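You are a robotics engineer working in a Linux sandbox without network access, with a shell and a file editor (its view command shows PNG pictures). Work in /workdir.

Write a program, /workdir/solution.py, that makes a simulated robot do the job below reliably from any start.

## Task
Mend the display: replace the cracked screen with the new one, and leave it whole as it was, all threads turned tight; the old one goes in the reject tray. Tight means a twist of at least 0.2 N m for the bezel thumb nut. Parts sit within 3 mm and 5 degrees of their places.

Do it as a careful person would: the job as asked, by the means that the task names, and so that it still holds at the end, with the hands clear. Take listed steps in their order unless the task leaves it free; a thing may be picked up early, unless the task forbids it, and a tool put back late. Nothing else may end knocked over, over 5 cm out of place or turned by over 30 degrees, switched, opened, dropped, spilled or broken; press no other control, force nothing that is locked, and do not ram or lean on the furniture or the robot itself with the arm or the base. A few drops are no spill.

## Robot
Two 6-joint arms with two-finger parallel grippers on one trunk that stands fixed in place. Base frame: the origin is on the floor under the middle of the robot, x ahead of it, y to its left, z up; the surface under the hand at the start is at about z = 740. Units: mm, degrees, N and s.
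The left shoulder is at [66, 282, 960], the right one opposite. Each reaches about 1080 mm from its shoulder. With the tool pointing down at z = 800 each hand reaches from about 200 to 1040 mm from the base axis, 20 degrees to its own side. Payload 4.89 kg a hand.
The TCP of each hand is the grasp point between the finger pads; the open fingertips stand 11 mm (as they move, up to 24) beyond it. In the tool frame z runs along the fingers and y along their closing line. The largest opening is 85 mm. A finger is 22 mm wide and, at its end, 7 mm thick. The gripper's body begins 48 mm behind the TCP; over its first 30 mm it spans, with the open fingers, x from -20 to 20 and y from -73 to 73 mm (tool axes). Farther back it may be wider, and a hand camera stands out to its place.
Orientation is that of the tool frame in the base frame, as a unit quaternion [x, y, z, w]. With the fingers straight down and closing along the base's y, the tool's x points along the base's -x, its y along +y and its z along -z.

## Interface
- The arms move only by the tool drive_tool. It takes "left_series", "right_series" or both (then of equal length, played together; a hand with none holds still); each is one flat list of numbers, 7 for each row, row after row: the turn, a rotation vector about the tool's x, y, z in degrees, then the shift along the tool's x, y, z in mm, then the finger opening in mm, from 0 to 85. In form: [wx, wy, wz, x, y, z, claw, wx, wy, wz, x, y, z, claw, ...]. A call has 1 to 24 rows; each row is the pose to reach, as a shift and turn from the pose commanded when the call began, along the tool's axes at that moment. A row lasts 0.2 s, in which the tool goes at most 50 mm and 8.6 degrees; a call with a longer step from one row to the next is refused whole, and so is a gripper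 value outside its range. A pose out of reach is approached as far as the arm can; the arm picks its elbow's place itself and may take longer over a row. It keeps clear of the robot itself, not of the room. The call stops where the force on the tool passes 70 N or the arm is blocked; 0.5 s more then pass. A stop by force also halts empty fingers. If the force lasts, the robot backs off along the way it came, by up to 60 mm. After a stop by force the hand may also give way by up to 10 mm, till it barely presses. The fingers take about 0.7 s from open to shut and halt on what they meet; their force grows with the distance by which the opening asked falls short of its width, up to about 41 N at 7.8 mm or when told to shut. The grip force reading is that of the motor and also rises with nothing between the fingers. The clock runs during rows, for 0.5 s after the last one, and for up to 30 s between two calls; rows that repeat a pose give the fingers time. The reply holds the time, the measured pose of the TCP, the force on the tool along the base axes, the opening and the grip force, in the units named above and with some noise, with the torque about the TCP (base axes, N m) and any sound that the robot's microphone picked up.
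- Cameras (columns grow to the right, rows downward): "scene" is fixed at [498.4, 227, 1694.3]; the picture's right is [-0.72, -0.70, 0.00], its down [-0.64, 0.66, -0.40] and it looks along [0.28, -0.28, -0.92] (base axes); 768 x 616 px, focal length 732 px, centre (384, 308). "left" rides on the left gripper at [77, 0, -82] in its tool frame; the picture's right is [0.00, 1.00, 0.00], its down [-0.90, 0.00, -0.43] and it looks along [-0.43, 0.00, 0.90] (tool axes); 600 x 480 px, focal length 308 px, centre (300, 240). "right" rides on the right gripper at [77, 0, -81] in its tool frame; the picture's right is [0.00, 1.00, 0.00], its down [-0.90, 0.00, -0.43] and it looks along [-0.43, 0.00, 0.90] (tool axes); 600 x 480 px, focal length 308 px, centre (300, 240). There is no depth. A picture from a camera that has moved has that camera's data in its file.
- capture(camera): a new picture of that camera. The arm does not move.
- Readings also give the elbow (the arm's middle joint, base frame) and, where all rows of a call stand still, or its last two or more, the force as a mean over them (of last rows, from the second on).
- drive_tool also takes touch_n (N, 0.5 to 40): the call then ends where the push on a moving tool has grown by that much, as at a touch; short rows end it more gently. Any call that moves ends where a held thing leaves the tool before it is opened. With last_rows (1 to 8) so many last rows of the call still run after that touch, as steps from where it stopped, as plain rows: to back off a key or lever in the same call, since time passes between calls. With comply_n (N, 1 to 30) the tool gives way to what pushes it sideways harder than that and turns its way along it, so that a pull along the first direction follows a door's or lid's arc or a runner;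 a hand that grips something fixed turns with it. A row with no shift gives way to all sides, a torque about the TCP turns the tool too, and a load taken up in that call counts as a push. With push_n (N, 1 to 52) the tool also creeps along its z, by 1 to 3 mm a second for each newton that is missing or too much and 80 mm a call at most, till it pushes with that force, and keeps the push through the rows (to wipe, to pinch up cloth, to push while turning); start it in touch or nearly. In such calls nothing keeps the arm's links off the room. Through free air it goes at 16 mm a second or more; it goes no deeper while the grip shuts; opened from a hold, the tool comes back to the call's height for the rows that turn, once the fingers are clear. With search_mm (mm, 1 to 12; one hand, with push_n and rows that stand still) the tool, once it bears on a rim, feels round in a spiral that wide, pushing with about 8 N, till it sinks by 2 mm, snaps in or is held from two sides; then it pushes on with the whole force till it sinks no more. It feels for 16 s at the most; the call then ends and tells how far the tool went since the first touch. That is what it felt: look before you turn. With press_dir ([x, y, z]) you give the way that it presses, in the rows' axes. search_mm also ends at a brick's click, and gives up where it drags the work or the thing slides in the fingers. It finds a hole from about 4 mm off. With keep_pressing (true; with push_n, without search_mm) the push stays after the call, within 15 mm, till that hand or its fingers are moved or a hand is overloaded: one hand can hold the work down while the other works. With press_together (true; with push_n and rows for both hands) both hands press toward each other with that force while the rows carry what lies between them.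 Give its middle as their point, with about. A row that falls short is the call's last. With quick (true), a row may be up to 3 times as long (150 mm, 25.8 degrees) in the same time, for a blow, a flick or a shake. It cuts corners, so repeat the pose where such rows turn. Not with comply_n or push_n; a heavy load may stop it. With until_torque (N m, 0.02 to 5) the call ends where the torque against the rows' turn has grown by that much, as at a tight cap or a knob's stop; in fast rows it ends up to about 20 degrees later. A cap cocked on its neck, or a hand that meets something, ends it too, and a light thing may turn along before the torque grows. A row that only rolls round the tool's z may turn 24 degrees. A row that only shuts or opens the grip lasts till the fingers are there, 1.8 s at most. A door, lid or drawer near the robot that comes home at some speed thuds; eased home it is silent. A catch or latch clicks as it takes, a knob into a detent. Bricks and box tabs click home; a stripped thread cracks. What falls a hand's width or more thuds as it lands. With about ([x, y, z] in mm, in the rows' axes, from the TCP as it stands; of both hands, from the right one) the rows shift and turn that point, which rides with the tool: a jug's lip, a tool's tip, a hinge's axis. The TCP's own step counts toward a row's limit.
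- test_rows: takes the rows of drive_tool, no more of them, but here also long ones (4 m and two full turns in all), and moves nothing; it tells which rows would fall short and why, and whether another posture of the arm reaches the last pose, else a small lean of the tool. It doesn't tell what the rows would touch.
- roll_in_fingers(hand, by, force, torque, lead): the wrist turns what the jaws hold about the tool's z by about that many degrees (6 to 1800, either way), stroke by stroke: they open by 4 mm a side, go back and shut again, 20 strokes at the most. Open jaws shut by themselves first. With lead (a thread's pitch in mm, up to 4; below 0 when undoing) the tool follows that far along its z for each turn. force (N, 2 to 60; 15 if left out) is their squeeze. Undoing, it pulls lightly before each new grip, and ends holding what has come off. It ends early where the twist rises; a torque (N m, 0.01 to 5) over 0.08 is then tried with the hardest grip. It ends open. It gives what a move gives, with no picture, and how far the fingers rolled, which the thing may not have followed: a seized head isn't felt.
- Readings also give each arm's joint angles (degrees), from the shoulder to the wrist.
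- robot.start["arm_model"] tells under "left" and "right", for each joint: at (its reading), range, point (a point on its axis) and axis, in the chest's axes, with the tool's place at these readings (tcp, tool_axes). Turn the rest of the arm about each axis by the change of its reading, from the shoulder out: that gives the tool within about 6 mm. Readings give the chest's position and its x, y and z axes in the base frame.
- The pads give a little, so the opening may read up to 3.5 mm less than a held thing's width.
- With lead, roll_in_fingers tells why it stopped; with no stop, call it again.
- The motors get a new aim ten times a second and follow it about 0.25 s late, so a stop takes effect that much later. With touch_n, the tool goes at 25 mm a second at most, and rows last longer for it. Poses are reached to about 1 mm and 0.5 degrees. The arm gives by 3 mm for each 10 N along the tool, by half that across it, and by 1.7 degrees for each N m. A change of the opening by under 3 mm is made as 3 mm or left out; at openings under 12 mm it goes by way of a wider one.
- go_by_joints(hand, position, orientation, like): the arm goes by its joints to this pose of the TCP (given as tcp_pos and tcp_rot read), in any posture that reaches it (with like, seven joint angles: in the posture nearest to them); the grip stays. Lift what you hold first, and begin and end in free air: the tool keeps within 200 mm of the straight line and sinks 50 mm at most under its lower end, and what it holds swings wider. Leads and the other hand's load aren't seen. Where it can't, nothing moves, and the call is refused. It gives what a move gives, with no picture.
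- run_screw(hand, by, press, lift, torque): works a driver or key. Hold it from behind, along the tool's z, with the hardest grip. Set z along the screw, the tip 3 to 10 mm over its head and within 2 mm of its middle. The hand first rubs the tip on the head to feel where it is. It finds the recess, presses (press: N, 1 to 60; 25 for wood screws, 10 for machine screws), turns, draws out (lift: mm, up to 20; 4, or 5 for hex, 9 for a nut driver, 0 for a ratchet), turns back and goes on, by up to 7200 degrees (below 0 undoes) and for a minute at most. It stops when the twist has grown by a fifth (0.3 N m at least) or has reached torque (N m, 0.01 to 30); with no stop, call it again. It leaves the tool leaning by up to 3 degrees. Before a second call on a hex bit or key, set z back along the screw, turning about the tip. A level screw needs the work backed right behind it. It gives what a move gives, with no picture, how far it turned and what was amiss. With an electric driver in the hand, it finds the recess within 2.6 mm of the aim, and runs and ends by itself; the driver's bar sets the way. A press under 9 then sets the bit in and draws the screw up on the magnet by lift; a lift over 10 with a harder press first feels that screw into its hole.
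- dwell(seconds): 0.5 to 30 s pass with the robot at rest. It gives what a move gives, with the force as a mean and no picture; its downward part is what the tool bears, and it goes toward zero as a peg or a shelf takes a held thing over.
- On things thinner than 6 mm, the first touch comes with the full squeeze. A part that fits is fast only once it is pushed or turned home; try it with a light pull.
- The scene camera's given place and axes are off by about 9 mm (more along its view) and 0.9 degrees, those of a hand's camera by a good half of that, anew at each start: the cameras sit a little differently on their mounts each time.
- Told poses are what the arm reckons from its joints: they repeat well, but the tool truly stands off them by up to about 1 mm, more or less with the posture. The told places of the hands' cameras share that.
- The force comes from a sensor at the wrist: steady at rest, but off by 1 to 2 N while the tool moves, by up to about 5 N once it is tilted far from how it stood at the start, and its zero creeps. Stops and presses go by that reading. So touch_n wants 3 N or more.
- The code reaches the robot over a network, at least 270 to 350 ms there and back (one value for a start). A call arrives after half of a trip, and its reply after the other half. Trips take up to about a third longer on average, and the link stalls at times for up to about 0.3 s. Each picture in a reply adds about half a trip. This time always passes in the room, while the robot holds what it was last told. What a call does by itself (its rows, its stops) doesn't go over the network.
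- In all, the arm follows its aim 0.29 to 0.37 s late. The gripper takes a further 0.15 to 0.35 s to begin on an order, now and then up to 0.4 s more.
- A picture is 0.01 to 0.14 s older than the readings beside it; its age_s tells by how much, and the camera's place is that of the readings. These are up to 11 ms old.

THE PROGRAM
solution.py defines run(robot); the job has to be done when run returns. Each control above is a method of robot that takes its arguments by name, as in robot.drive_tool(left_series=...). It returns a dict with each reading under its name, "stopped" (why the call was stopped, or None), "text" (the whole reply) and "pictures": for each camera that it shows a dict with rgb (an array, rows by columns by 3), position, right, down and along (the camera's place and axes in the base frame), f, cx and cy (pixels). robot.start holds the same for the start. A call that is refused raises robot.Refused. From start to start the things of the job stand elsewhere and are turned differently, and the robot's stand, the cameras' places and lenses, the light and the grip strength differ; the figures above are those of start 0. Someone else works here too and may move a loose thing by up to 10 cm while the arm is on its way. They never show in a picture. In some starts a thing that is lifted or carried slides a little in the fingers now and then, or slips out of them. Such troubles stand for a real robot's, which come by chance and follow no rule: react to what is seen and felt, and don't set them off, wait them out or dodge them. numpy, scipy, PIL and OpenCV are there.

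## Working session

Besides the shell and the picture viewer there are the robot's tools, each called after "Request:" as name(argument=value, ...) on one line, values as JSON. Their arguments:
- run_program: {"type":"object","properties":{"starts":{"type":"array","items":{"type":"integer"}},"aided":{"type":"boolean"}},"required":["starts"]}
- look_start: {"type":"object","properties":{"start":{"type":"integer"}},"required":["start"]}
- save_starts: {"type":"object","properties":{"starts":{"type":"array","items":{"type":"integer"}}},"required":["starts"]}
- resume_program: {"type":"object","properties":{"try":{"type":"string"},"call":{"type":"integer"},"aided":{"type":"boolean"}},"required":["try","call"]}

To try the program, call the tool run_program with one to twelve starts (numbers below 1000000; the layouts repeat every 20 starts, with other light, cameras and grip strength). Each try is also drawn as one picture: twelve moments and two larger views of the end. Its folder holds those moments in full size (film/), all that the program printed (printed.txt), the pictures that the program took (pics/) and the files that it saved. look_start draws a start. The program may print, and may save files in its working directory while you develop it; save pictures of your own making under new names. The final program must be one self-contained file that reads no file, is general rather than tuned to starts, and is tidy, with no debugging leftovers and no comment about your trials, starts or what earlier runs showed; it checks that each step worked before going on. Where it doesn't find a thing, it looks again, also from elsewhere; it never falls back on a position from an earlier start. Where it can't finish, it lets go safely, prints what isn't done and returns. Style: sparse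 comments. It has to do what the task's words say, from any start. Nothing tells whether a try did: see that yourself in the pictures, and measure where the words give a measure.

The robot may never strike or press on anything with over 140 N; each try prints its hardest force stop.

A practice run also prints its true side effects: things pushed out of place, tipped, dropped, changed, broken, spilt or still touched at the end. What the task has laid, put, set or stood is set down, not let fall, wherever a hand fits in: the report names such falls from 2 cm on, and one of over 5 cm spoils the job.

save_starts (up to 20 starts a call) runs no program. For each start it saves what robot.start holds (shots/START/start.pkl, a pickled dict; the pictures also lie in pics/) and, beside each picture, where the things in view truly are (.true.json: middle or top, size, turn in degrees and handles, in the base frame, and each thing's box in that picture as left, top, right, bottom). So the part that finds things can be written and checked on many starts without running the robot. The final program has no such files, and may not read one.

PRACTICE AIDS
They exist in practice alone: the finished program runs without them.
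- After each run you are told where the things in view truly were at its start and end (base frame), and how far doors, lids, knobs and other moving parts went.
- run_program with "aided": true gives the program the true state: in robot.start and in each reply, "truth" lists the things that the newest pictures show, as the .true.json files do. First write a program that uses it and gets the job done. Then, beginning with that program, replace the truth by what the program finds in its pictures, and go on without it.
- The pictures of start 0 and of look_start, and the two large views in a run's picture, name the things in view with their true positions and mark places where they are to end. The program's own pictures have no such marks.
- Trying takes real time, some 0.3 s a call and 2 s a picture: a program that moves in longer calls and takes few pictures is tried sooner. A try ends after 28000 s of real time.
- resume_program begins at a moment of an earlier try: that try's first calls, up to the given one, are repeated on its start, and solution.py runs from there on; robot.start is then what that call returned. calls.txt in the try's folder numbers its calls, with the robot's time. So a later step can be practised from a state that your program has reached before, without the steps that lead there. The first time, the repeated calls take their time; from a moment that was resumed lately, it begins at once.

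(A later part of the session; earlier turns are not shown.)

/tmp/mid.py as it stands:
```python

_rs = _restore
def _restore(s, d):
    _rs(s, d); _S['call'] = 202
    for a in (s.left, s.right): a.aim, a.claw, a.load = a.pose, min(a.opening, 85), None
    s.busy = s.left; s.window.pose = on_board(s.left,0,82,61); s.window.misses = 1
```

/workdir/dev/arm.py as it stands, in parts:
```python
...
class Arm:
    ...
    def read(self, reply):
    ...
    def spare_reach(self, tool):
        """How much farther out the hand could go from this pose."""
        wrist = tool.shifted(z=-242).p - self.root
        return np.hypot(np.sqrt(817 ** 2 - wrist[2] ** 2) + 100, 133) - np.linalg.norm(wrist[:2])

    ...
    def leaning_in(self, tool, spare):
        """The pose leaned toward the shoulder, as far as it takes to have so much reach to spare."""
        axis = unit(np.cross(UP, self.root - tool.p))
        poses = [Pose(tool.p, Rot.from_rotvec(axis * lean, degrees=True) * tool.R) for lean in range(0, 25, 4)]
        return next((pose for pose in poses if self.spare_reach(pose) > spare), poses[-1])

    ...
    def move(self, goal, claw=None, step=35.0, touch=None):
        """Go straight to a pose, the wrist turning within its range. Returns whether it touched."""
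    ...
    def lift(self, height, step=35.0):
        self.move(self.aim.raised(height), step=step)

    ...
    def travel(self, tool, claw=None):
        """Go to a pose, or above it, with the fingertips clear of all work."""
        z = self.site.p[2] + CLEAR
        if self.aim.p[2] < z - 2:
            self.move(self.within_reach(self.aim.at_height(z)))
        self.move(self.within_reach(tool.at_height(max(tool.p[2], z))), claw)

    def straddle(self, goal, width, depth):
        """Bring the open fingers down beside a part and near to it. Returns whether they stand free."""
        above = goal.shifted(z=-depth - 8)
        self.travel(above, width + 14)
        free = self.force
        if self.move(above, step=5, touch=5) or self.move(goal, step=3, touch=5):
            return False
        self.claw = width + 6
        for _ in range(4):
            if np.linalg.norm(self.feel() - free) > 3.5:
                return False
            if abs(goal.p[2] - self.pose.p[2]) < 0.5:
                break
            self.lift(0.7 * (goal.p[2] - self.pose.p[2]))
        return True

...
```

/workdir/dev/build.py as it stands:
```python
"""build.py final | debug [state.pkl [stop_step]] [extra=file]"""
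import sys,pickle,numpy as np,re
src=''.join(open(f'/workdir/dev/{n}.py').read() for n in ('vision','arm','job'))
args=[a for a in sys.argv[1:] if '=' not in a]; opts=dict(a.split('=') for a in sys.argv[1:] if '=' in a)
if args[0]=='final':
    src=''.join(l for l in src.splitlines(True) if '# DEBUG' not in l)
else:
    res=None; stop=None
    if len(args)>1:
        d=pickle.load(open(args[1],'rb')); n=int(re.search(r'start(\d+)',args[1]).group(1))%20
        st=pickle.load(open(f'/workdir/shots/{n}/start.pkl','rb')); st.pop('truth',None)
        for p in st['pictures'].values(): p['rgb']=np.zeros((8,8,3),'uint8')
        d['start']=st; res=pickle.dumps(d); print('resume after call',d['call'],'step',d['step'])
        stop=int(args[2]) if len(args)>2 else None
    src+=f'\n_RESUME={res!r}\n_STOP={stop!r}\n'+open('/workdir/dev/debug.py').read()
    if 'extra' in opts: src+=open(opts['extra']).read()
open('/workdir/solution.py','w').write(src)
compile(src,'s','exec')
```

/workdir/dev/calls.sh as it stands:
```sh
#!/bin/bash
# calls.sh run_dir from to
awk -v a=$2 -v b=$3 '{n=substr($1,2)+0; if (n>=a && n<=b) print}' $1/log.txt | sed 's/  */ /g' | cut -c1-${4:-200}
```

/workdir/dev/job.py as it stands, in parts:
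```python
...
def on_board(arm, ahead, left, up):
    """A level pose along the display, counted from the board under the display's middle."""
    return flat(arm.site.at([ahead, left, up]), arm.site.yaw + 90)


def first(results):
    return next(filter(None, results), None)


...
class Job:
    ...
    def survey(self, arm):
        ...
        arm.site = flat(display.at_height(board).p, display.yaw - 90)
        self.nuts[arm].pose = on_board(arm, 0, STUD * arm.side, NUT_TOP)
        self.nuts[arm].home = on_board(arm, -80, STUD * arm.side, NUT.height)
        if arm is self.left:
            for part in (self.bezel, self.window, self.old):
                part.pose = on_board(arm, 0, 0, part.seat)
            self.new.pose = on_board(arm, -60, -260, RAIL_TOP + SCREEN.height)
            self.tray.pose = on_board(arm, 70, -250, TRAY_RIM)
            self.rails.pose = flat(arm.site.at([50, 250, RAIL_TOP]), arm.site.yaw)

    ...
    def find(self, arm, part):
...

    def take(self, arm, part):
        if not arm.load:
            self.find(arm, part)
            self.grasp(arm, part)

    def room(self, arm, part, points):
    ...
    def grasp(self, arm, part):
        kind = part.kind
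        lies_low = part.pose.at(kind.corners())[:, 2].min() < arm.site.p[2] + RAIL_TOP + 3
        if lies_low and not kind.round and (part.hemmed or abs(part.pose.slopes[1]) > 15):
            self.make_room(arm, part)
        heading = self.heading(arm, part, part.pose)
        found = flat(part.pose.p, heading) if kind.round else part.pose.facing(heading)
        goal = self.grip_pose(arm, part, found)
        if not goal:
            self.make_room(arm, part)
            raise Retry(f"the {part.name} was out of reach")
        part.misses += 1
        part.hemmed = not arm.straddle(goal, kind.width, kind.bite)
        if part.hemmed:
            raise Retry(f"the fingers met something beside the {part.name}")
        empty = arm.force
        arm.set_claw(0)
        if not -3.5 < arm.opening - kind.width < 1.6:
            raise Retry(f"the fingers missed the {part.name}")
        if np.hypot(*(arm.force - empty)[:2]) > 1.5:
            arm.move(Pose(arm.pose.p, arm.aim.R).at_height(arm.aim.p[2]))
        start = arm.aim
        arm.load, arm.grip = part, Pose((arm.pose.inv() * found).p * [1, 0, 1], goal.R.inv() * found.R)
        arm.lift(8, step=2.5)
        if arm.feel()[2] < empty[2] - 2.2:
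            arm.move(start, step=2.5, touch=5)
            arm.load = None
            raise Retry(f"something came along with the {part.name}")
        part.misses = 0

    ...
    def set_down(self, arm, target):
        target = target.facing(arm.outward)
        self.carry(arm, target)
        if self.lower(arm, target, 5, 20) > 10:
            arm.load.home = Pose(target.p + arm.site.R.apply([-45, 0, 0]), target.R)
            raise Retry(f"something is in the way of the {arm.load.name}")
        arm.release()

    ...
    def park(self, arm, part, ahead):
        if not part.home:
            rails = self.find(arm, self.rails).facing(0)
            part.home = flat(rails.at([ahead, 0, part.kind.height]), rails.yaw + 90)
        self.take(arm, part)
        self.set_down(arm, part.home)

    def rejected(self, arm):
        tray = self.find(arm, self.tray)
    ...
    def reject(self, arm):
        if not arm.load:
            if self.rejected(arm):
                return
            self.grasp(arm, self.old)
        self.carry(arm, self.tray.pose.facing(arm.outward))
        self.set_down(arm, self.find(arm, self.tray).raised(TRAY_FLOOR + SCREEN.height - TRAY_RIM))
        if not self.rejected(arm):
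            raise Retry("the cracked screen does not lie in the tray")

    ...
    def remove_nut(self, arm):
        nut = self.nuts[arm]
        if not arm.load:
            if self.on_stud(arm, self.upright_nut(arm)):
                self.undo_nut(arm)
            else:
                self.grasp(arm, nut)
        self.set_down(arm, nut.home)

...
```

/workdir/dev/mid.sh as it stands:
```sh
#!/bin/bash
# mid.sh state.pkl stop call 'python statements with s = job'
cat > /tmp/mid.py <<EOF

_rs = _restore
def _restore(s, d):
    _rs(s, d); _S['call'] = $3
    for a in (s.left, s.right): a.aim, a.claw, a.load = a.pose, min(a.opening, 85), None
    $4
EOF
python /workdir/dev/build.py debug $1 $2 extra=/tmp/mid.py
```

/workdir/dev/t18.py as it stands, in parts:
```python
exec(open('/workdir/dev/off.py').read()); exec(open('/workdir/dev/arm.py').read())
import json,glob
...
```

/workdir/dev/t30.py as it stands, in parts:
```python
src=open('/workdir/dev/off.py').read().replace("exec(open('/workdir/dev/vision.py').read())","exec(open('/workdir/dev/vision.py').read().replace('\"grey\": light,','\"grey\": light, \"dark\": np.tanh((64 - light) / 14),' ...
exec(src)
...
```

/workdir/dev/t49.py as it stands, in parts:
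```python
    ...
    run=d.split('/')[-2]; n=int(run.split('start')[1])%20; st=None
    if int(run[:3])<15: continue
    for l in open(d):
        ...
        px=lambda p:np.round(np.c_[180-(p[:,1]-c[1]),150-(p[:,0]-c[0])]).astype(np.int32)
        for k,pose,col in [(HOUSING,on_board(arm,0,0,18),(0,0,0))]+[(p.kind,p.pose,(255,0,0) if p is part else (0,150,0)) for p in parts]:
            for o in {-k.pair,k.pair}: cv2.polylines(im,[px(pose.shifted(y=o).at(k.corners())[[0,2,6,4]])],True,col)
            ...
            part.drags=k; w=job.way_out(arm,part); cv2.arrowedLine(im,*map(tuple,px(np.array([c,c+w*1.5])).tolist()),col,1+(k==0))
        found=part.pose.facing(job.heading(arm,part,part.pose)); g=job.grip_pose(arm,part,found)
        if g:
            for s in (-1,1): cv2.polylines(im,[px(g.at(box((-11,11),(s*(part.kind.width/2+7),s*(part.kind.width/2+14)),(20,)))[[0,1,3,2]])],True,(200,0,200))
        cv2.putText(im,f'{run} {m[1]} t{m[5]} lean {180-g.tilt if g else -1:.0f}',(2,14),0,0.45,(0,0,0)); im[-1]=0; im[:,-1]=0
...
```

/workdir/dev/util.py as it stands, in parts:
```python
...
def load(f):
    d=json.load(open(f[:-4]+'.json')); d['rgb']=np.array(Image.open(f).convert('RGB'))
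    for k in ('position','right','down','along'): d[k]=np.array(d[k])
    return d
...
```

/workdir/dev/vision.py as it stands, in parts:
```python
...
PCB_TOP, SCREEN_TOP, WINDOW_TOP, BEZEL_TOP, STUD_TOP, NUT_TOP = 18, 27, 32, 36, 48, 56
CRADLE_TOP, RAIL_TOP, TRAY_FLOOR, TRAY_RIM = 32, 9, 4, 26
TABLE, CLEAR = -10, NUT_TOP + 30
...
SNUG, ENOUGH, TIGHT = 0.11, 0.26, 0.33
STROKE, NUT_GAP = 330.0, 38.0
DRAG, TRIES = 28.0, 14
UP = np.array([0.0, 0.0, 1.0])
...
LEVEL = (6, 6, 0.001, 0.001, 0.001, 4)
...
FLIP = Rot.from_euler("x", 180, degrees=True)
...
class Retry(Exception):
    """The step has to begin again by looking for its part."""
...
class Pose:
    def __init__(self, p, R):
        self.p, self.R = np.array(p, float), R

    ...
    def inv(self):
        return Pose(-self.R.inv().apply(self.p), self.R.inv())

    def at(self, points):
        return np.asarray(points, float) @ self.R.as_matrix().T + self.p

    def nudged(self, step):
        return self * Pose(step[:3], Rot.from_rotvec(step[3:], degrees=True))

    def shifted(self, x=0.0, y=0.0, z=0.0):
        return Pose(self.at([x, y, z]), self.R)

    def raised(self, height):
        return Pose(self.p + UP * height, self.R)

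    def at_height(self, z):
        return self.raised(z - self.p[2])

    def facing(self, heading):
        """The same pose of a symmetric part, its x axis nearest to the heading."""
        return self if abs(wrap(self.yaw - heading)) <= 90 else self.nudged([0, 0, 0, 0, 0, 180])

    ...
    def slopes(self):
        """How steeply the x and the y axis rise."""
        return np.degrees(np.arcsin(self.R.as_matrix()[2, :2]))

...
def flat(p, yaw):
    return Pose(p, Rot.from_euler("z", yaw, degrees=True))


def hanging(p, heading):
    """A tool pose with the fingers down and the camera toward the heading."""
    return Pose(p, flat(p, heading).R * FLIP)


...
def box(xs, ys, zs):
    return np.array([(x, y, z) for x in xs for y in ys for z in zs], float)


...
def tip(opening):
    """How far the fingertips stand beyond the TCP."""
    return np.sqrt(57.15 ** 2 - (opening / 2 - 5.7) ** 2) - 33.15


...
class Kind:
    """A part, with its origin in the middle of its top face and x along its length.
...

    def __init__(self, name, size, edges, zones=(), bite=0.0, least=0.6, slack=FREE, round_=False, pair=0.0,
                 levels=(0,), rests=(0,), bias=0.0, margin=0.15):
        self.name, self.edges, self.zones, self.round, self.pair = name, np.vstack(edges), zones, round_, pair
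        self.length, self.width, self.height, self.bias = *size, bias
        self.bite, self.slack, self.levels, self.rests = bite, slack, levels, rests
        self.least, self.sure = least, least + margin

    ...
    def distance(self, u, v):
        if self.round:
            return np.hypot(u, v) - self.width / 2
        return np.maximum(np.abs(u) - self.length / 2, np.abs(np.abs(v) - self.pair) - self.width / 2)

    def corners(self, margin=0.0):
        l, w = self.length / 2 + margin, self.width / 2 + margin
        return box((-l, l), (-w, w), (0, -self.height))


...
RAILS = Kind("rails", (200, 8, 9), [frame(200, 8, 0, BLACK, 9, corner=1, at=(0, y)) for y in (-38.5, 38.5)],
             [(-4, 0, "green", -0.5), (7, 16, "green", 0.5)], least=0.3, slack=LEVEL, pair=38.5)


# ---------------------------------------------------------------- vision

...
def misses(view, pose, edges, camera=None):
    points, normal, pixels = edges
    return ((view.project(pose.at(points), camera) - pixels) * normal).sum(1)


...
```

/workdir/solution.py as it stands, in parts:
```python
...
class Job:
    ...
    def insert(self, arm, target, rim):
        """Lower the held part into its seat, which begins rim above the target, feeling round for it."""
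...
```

View /tmp/m.png

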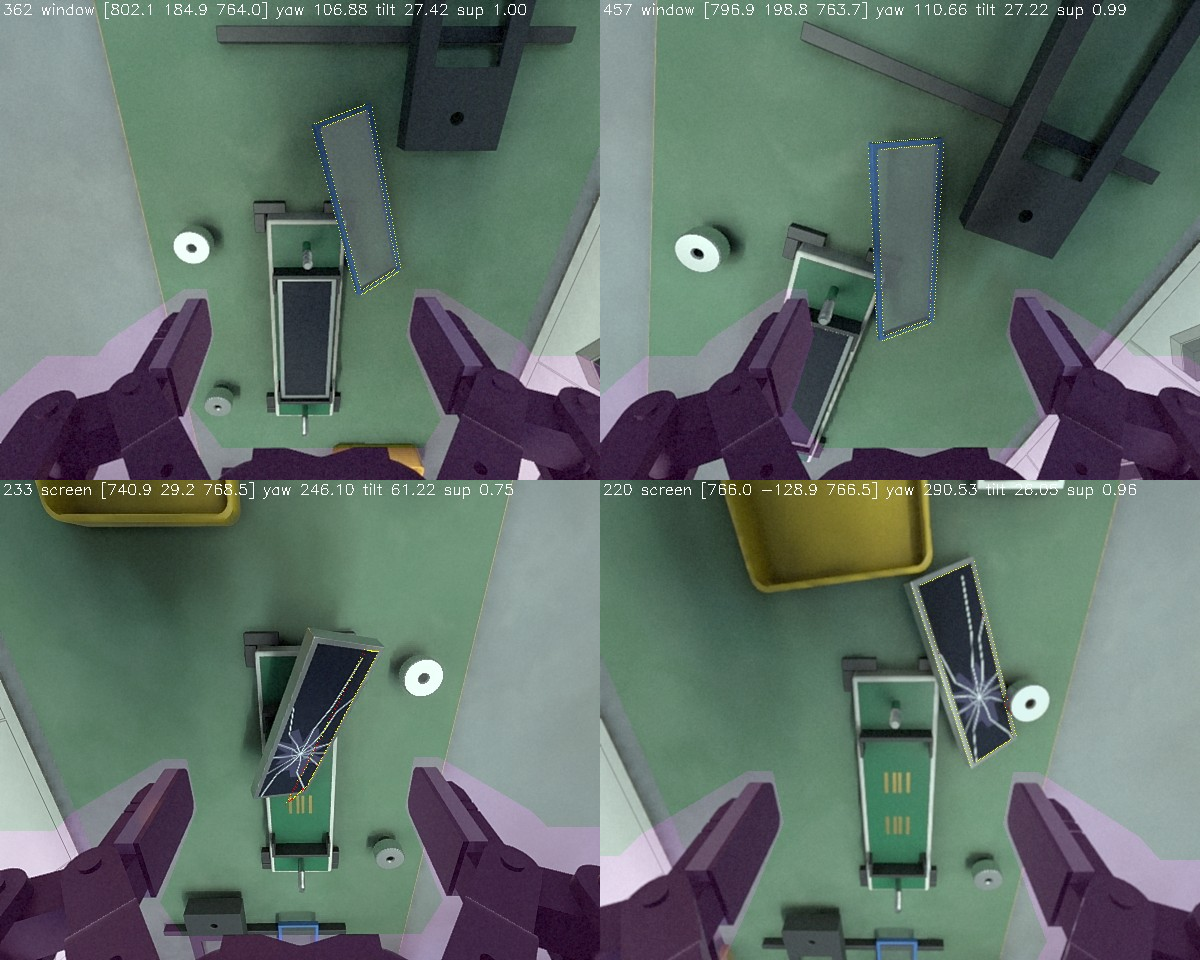

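```bash
cd /workdir; cp dev/job.py dev/job_v7a.py; cp dev/arm.py dev/arm_v7a.py; cp dev/vision.py dev/vision_v7a.py
python - <<'EOF'
import re
def sub(f, a, b, n=1):
    s = open(f).read(); assert s.count(a) == n, (f, a, s.count(a)); open(f, 'w').write(s.replace(a, b))
J, A, V = 'dev/job.py', 'dev/arm.py', 'dev/vision.py'
s = open(J).read()
i, j = s.index('    def take(self, arm, part):'), s.index('        part.misses += 1\n        part.hemmed = not arm.straddle')
new = '''    def take(self, arm, part, target):
        if not arm.load:
            self.find(arm, part)
            self.grasp(arm, part, target)

    def room(self, arm, part, points):
        """How far each point keeps from those other things that stand higher than it; below zero within them."""
        others = [self.tray, self.rails, self.bezel, self.window, self.old, self.new, *self.nuts.values()]
        things = [(other.kind, other.pose) for other in others if other is not part]
        things += [(FIXTURE, on_board(arm, 0, 0, PCB_TOP)), (STAND, across_board(arm, -60, -260, RAIL_TOP))]
        return np.min([np.where(points[:, 2] < pose.p[2], kind.distance(*pose.inv().at(points).T[:2]), np.inf)
                       for kind, pose in things], 0)

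    def way_out(self, arm, part):
        """Where to drag a part: downhill, away from other things and into reach. Repeated drags vary the way."""
        pose, kind = part.pose, part.kind
        footprint = flat(pose.at_height(arm.site.p[2]).p, pose.yaw).at(
            box(np.linspace(-0.5, 0.5, 17) * kind.length, np.linspace(-0.5, 0.5, 3) * kind.width, [0]))

        def cost(way):
            crowding = np.mean(np.maximum(25 - self.room(arm, part, footprint + way), 0) ** 2) / 25
            stretch = max(20 - arm.spare_reach(hanging(pose.p + way + UP * 20, 0)), 0)
            return crowding + 0.4 * stretch - way @ pose.R.apply(UP)

        ways = sorted((flat(np.zeros(3), yaw).at([DRAG, 0, 0]) for yaw in range(0, 360, 30)), key=cost)
        return ways[(0, 0, 1, 2, 0, 3, 4)[part.drags % 7]]

    def drag(self, arm, part):
        """Drag a part with the fingertips on its top."""
        opening = max(part.kind.width - 22, 0)
        on_top = hanging(part.pose.p, self.heading(arm, part, part.pose))
        touching = arm.leaning_in(on_top, 40).shifted(z=-tip(opening))
        arm.travel(touching.raised(25), opening)
        if arm.move(touching.raised(-5), step=3, touch=3.5):
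            arm.drag(self.way_out(arm, part))

    def push_off(self, arm, part):
        """Push a part off what it leans on, by its raised edge."""
        pose, side = part.pose, np.sign(part.pose.slopes[1])
        edge = pose.at([0, side * part.kind.width / 2, -part.kind.height])
        downhill = flat(np.zeros(3), pose.yaw).at([0, -side, 0])
        behind = arm.leaning_in(hanging(edge - 12 * downhill, self.heading(arm, part, pose)), 40).shifted(z=-tip(0))
        arm.travel(behind.raised(25), 0)
        if arm.move(behind.raised(-2), step=3, touch=3.5):
            arm.lift(1.5)
        arm.move(Pose(arm.aim.p + (5 + DRAG) * downhill, arm.aim.R), step=2, touch=8)

    def make_room(self, arm, part):
        """Move a part a little way, and find it again."""
        if 15 < abs(part.pose.slopes[1]) < 40 and part.drags % 2 == 0:
            self.push_off(arm, part)
        else:
            self.drag(arm, part)
        part.drags += 1
        part.hemmed = False
        arm.lift(25, step=10)
        self.find(arm, part)

    def grip_pose(self, arm, part, found, target, play):
        """Where to take a part: within reach both here and at its target, with room for the fingers, and
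        elsewhere along it after misses."""
        kind, pitch, clear = part.kind, found.slopes[0], arm.site.p[2] + CLEAR
        wanted = (0, 0, 26, -26, 42, -42)[part.misses % 6] * (1 if pitch >= 0 else -1)
        bite = kind.bite - 5 * (kind.round and part.misses > 1)
        fingertips = box((-11, 0, 11), np.array([-1, 1]) * ((kind.width + play) / 2 + FINGER), [-bite])
        there = target.facing(arm.outward).at_height(clear)
        choices = []
        for lean, place in product((0, 8, -8, 16, -16, 24, -24), [0] if kind.round else range(-42, 43, 2)):
            back = tip(kind.width) - bite + 0.15 * abs(lean)
            goal = found.nudged([place, 0, 0, 0, lean, 0]) * Pose([0, 0, back], FLIP)
            if arm.spare_reach(goal.at_height(clear)) > 12:
                short = arm.spare_reach(hanging(there.shifted(place).p, 0)) < 12
                hemmed = self.room(arm, part, found.shifted(place).at(fingertips)).min() < 2
                choices.append((500 * short + 150 * hemmed + 6 * abs(lean) + abs(place - wanted), goal))
        return min(choices, key=lambda choice: choice[0])[1] if choices else None

    def grasp(self, arm, part, target):
        kind = part.kind
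        lies_low = part.pose.at(kind.corners())[:, 2].min() < arm.site.p[2] + RAIL_TOP + 3
        if lies_low and not kind.round and (part.hemmed or abs(part.pose.slopes[1]) > 15):
            self.make_room(arm, part)
        heading = self.heading(arm, part, part.pose)
        found = flat(part.pose.p, heading) if kind.round else part.pose.facing(heading)
        play = 6 if part.misses and not kind.round else 14
        goal = self.grip_pose(arm, part, found, target, play)
        if not goal:
            self.make_room(arm, part)
            raise Retry(f"the {part.name} was out of reach")
'''
open(J, 'w').write(s[:i] + new + s[j:])
sub(J, 'arm.straddle(goal, kind.width, kind.bite)', 'arm.straddle(goal, kind.width, kind.bite, play)')
sub(J, '''        self.take(arm, part)
        self.set_down(arm, part.home)

    def rejected''', '''        self.take(arm, part, part.home)
        self.set_down(arm, part.home)

    def rejected''')
sub(J, 'self.grasp(arm, self.old)', 'self.grasp(arm, self.old, self.tray.pose)')
sub(J, '            self.take(arm, part)\n', '            self.take(arm, part, part.home)\n')
sub(J, '        self.grasp(arm, part)\n        part.astray', '        self.grasp(arm, part, target)\n        part.astray')
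sub(J, '                self.grasp(arm, nut)\n        self.set_down', '                self.grasp(arm, nut, nut.home)\n        self.set_down')
sub(J, '            self.grasp(arm, nut)\n        self.insert', '            self.grasp(arm, nut, nut.target)\n        self.insert')
sub(J, '''def first(results):''', '''def across_board(arm, ahead, left, up):
    return flat(arm.site.at([ahead, left, up]), arm.site.yaw)


def first(results):''')
sub(J, 'self.rails.pose = flat(arm.site.at([50, 250, RAIL_TOP]), arm.site.yaw)', 'self.rails.pose = across_board(arm, 50, 250, RAIL_TOP)')
sub(A, 'def straddle(self, goal, width, depth):', 'def straddle(self, goal, width, depth, play=14):')
sub(A, 'self.travel(above, width + 14)', 'self.travel(above, width + play)')
sub(V, 'STROKE, NUT_GAP = 330.0, 38.0', 'STROKE, NUT_GAP, FINGER = 330.0, 38.0, 7.0')
sub(V, '''    def __init__(self, name, size, edges, zones=(), bite=0.0,''', '''    def __init__(self, name, size, edges=(), zones=(), bite=0.0,''')
sub(V, 'self.name, self.edges, self.zones, self.round, self.pair = name, np.vstack(edges), zones, round_, pair',
       'self.name, self.zones, self.round, self.pair = name, zones, round_, pair\n        self.edges = np.vstack(edges) if edges else None')
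sub(V, '''least=0.3, slack=LEVEL, pair=38.5)
''', '''least=0.3, slack=LEVEL, pair=38.5)
STAND = Kind("new screen's stand", (70, 8, 9), pair=38.5)
FIXTURE = Kind("housing with its corner blocks", (222, 70, 18))
''')
EOF
python dev/build.py final; awk 'length>120' solution.py; python -m pyflakes solution.py 2>/dev/null
sed -i 's/job.grip_pose(arm,part,found)/job.grip_pose(arm,part,found,job.tray.pose if part is job.old else on_board(arm,-60,-260,0) if part is job.new else job.rails.pose,6)/; s/part.kind.width\/2+7/part.kind.width\/2+3/; s/part.kind.width\/2+14/part.kind.width\/2+10/; s/\[(HOUSING,on_board(arm,0,0,18),(0,0,0))\]/[(FIXTURE,on_board(arm,0,0,18),(0,0,0)),(STAND,across_board(arm,-60,-260,9),(0,0,0))]/; s/if int(run\[:3\])<15: continue/if int(run[:3])<int(sys.argv[1]) or run.endswith("100"): continue/' dev/t49.py; python dev/t49.py 26
```

```text
(no output)
```

View /tmp/m.png

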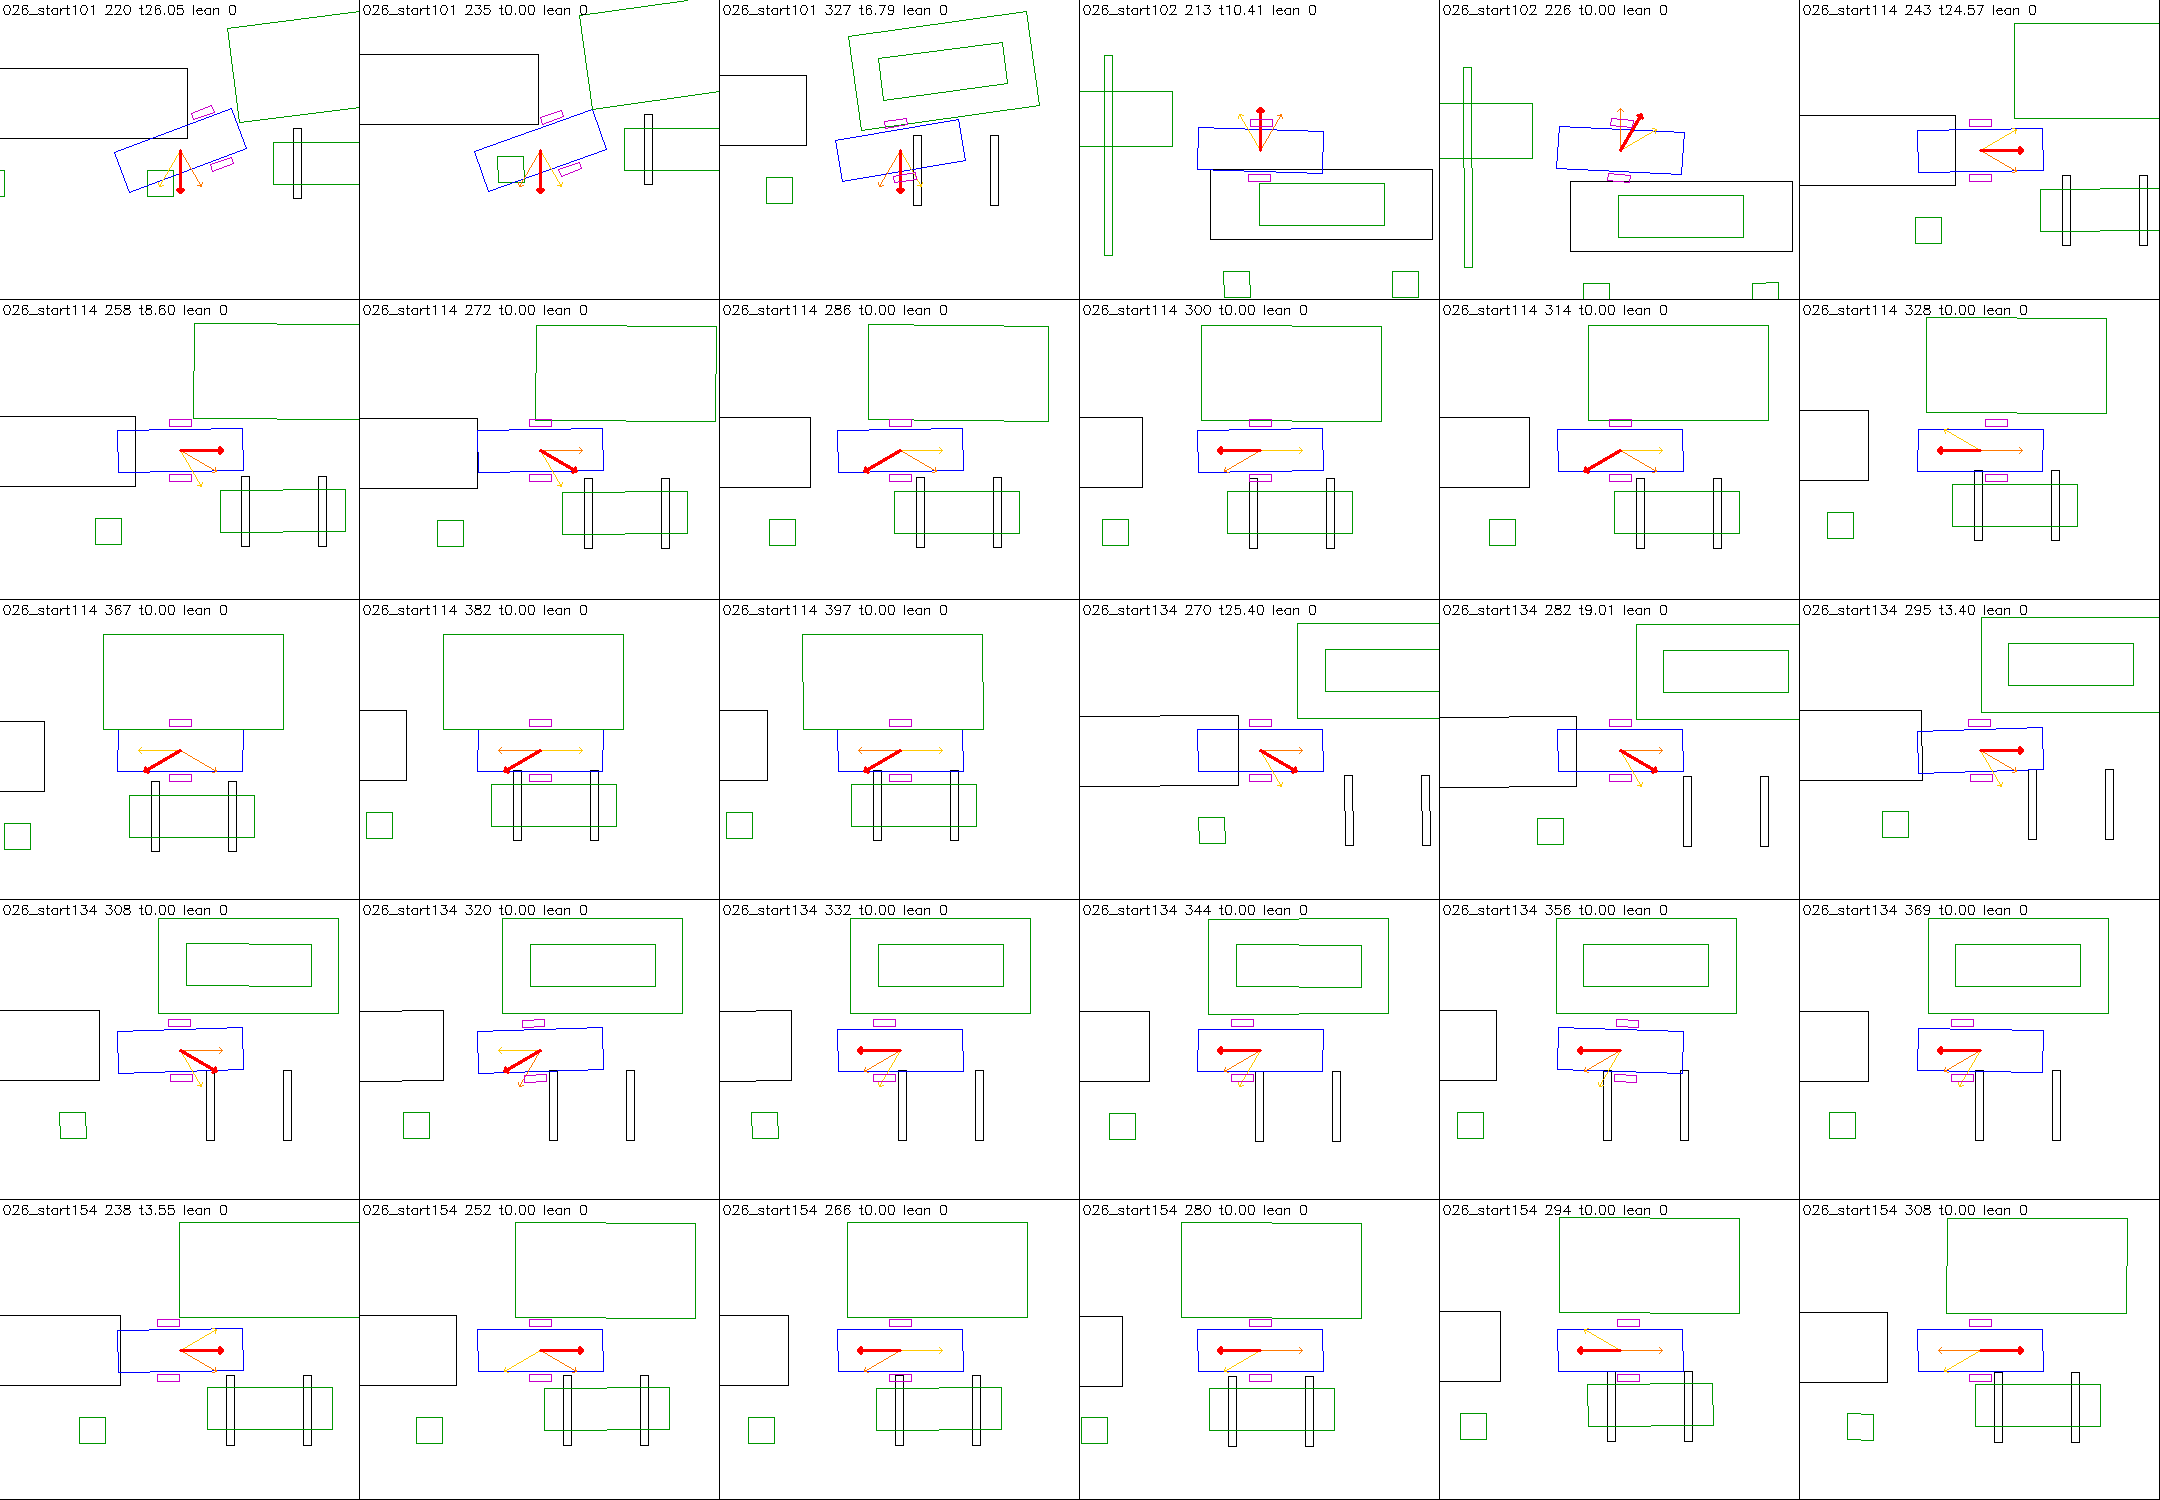

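```bash
cd /workdir; cat > /tmp/r.py <<'EOF'
import sys,pickle,types,json,glob
sys.path.insert(0,'/workdir')
from solution import *
for n in range(20):
    st=pickle.load(open(f'/workdir/shots/{n}/start.pkl','rb'))
    job=Job(types.SimpleNamespace(start=st))
    T={t['name']:t for f in glob.glob(f'/workdir/shots/{n}/**/*scene*.true.json',recursive=True) for t in (lambda d:d if isinstance(d,list) else d.get('things',d.get('truth')))(json.load(open(f)))}
    out=[]
    for name,arm in (('reject tray',job.right),('display bezel',job.right),('display bezel',job.left)):
        if name not in T: out.append('?'); continue
        c=T[name]['centre']; out.append(f"{name[:7]} {c[:2]} "+' '.join('%4.0f'%arm.spare_reach(hanging([c[0],c[1]+arm.side*pl,836],0)) for pl in (-42,0,42)))
    print(n,' | '.join(out))
EOF
python /tmp/r.py
```

```text
0 reject  [843.0, -185.0]   88  101  112 | display [763.0, 75.0]   34   58   82 | display [763.0, 75.0]  116  135  153
1 reject  [852.0, -270.0]  103  112  119 | display [813.0, -25.0]   47   68   86 | display [813.0, -25.0]   21   43   64
2 reject  [743.0, -185.0]  181  196  208 | display [663.0, 75.0]  111  138  164 | display [663.0, 75.0]  202  223  243
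3 reject  [793.0, -185.0]  135  149  160 | display [713.0, 75.0]   73   99  124 | display [713.0, 75.0]  159  180  198
4 reject  [793.0, -235.0]  151  162  171 | display [713.0, 25.0]  104  128  151 | display [713.0, 25.0]  132  155  176
5 reject  [843.0, -185.0]   87  100  112 | display [763.0, 75.0]   33   58   82 | display [763.0, 75.0]  116  135  153
6 reject  [843.0, -185.0]   88  101  112 | display [763.0, 75.0]   33   58   82 | display [763.0, 75.0]  116  135  153Traceback (most recent call last):
  File "/tmp/r.py", line 11, in <module>
    c=T[name]['centre']; out.append(f"{name[:7]} {c[:2]} "+' '.join('%4.0f'%arm.spare_reach(hanging([c[0],c[1]+arm.side*pl,836],0)) for pl in (-42,0,42)))
      ~~~~~~~^^^^^^^^^^
KeyError: 'centre'
```

```bash
cd /workdir; sed -i "s/if name not in T: out/if 'centre' not in T.get(name,{}): out/" /tmp/r.py; python /tmp/r.py | tail -13
```

```text
7 ? | display [763.0, 75.0]   34   58   82 | display [763.0, 75.0]  116  135  153
8 reject  [743.0, -185.0]  181  196  208 | display [663.0, 75.0]  111  138  164 | display [663.0, 75.0]  202  223  243
9 reject  [866.0, -162.0]   58   72   84 | display [813.0, 75.0]   -7   17   39 | display [813.0, 75.0]   71   90  106
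10 reject  [793.0, -235.0]  151  162  171 | display [713.0, 25.0]  104  128  151 | display [713.0, 25.0]  132  155  176
11 reject  [843.0, -185.0]   88  101  112 | display [763.0, 75.0]   34   58   82 | display [763.0, 75.0]  116  135  153
12 reject  [743.0, -185.0]  181  196  209 | display [663.0, 75.0]  111  138  164 | display [663.0, 75.0]  202  224  244
13 reject  [843.0, -185.0]   88  101  112 | display [763.0, 75.0]   33   58   82 | display [763.0, 75.0]  116  135  153
14 reject  [943.0, -235.0]    6   16   24 | display [863.0, 25.0]  -21    0   20 | display [863.0, 25.0]    4   23   41
15 reject  [793.0, -185.0]  135  148  160 | display [713.0, 75.0]   73   99  123 | display [713.0, 75.0]  159  179  198
16 reject  [843.0, -235.0]  103  114  122 | display [763.0, 25.0]   63   86  108 | display [763.0, 25.0]   90  112  132
17 reject  [743.0, -185.0]  181  196  209 | display [663.0, 75.0]  111  138  164 | display [663.0, 75.0]  202  224  243
18 reject  [843.0, -185.0]   88  101  112 | display [763.0, 75.0]   34   58   82 | display [763.0, 75.0]  116  135  153
19 reject  [793.0, -185.0]  134  148  160 | display [713.0, 75.0]   73   99  123 | display [713.0, 75.0]  159  179  198
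```

```bash
cd /workdir; python - <<'EOF'
def sub(f, a, b, n=1):
    s = open(f).read(); assert s.count(a) == n, (f, a, s.count(a)); open(f, 'w').write(s.replace(a, b))
J='dev/job.py'
sub(J,'''                short = arm.spare_reach(hanging(there.shifted(place).p, 0)) < 12
                hemmed = self.room(arm, part, found.shifted(place).at(fingertips)).min() < 2
                choices.append((500 * short + 150 * hemmed + 6 * abs(lean) + abs(place - wanted), goal))
''','''                short = max(12 - arm.spare_reach(hanging(there.shifted(place).p, 0)), 0)
                hemmed = np.clip(3 - self.room(arm, part, found.shifted(place).at(fingertips)).min(), 0, 5)
                choices.append((12 * short + 40 * hemmed + 6 * abs(lean) + abs(place - wanted), goal))
''')
sub(J,'box((-11, 0, 11), np.array','box(np.linspace(-11, 11, 5), np.array')
EOF
python dev/build.py final; awk 'length>120' solution.py; python dev/t49.py 26; python - <<'EOF'
import cv2
im=cv2.imread('/tmp/m.png'); cv2.imwrite('/tmp/m.png',cv2.resize(im,None,fx=.7,fy=.7,interpolation=cv2.INTER_AREA))
EOF
```

```text
(no output)
```

View /tmp/m.png

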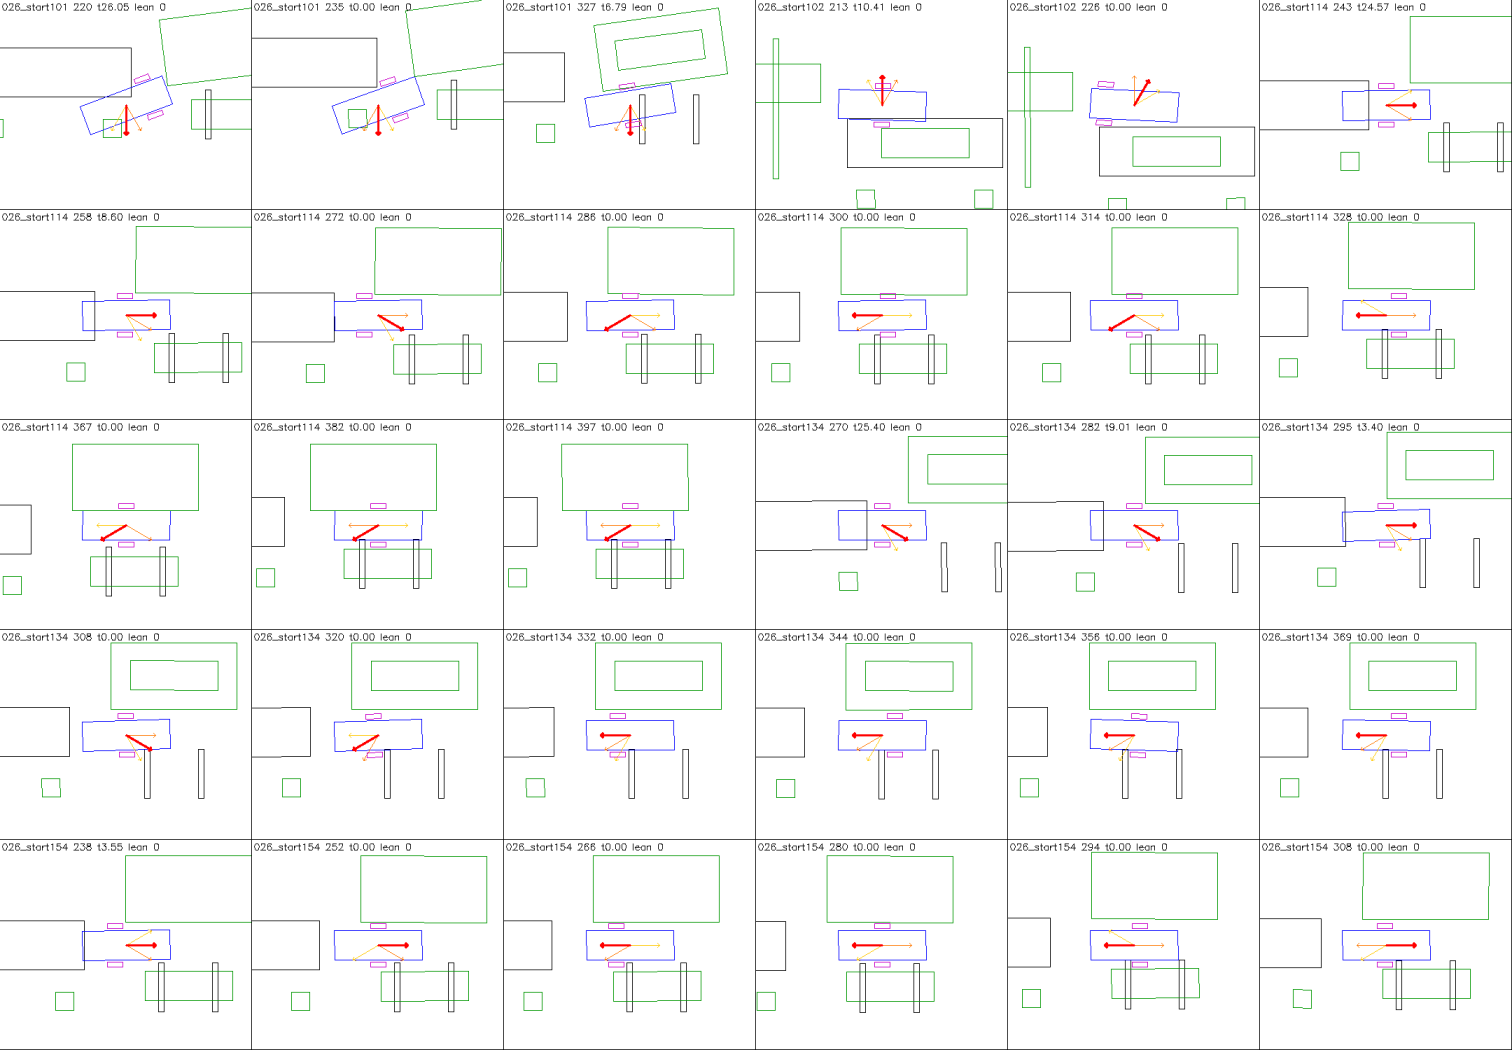

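```bash
cd /workdir; dev/calls.sh runs/026_start100 356 360 200; sed -n '357,361p' runs/026_start100/calls.txt | cut -c1-150; dev/mid.sh runs/026_start100/state_08.pkl 9 358 "s.window.pose=flat([764,172,812],90); s.window.misses=1; s.window.astray=True; s.left.claw=0; s.busy=s.left"
```

```text
[356 753s] level window [761.8 252.5 810.3] yaw 90.25 tilt 0.00 sup 0.99
[356 753s] spot window held [761.8 252.5 810.3] yaw 90.25 tilt 0.00 sup 0.99 TRUE [762.0, 252.0, 809.0] yaw -90.0 tilt 0 z [806.0, 811.0]
[356 753s] grip [-0.09 -0.02 18.31] [ 0.24 -0.09 -0.06]
[357 758s] l 9 {'touch_n': 6} claw 0 tcp [763.1 171.6 828.6] err [ 0.56 -0.42 0.3 ] h 90.3 tilt 0.2 F [0.7 0.6 0.7] M [-0.05 0.12 -0.01] open 42.0 
[357 758s] DROP window [ 1. 96. 61.]
[358 760s] l 1 claw 46 tcp [763.1 171.8 828.5] err [ 0.56 -0.22 0.2 ] h 90.3 tilt 0.2 F [0.71 0.74 1.03] M [-0.06 0.1 -0.01] open 46.0 
[358 760s] LOST [763.1 171.8 828.5] 46.0 None
[358 760s] RETRY the window slipped out of the fingers
[359 762s] l 1 claw 58.0 tcp [763.1 171.8 828.5] err [ 0.56 -0.22 0.2 ] h 90.3 tilt 0.2 F [0.72 0.75 1.06] M [-0.03 0.15 0. ] open 58.0 
[360 764s] l 5 claw 58.0 tcp [762. 171.9 853.2] err [-0.44 -0.09 -0.1 ] h 90.3 tilt 0.2 F [0.48 0.23 0.78] M [-0.05 0.07 -0.03] open 58.0 
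357 758.1 s drive_tool
358 760.0 s drive_tool
359 761.6 s drive_tool
360 763.5 s drive_tool
361 765.1 s drive_tool
resume after call 340 step 8
```

Request:
resume_program(try="026_start100", call=358, aided=true)

```text
start 100: the program ran to its end; ended at 903 s after 68 calls; force stops 0; side effects: none; picture: runs/027_start100/film.png
truly, at the start (base frame, mm): new screen middle [703.0, -185.0, 763.0], turned -90.0 degrees; display window middle [763.0, 75.0, 779.0], turned -90.0 degrees; display bezel middle [763.0, 75.0, 777.0], turned -90.0 degrees; bezel thumb nut middle [763.0, 159.0, 796.0], turned -90.0 degrees; bezel thumb nut middle [763.0, -9.0, 796.0], turned -90.0 degrees; cracked screen middle [763.0, 75.0, 772.0], turned -90.0 degrees; reject tray top [843.0, -185.0, 754.0], turned -90.0 degrees; display housing middle [763.0, 75.0, 774.0], turned -90.0 degrees; display work board middle [803.0, 75.0, 766.0], turned -90.0 degrees; reject tray middle [843.0, -185.0, 763.0], turned -90.0 degrees
truly, at the end (base frame, mm): new screen middle [764.0, 75.0, 772.0], turned -90.0 degrees; display window middle [764.0, 75.0, 779.0], turned -90.0 degrees; display bezel middle [845.0, 441.0, 761.0], turned -109.0 degrees; bezel thumb nut middle [684.0, 157.0, 760.0], turned 176.0 degrees; bezel thumb nut middle [683.0, -9.0, 760.0], turned -46.0 degrees; cracked screen middle [844.0, -187.0, 758.0], turned -90.0 degrees; reject tray top [843.0, -185.0, 754.0], turned -90.0 degrees; reject tray middle [843.0, -185.0, 763.0], turned -90.0 degrees; display housing middle [764.0, 75.0, 774.0], turned -90.0 degrees; display work board middle [803.0, 75.0, 766.0], turned -90.0 degrees
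Setback: the fingers met something beside the window.
The display is mended.
sim 902.9 real 1003 calls 426
```

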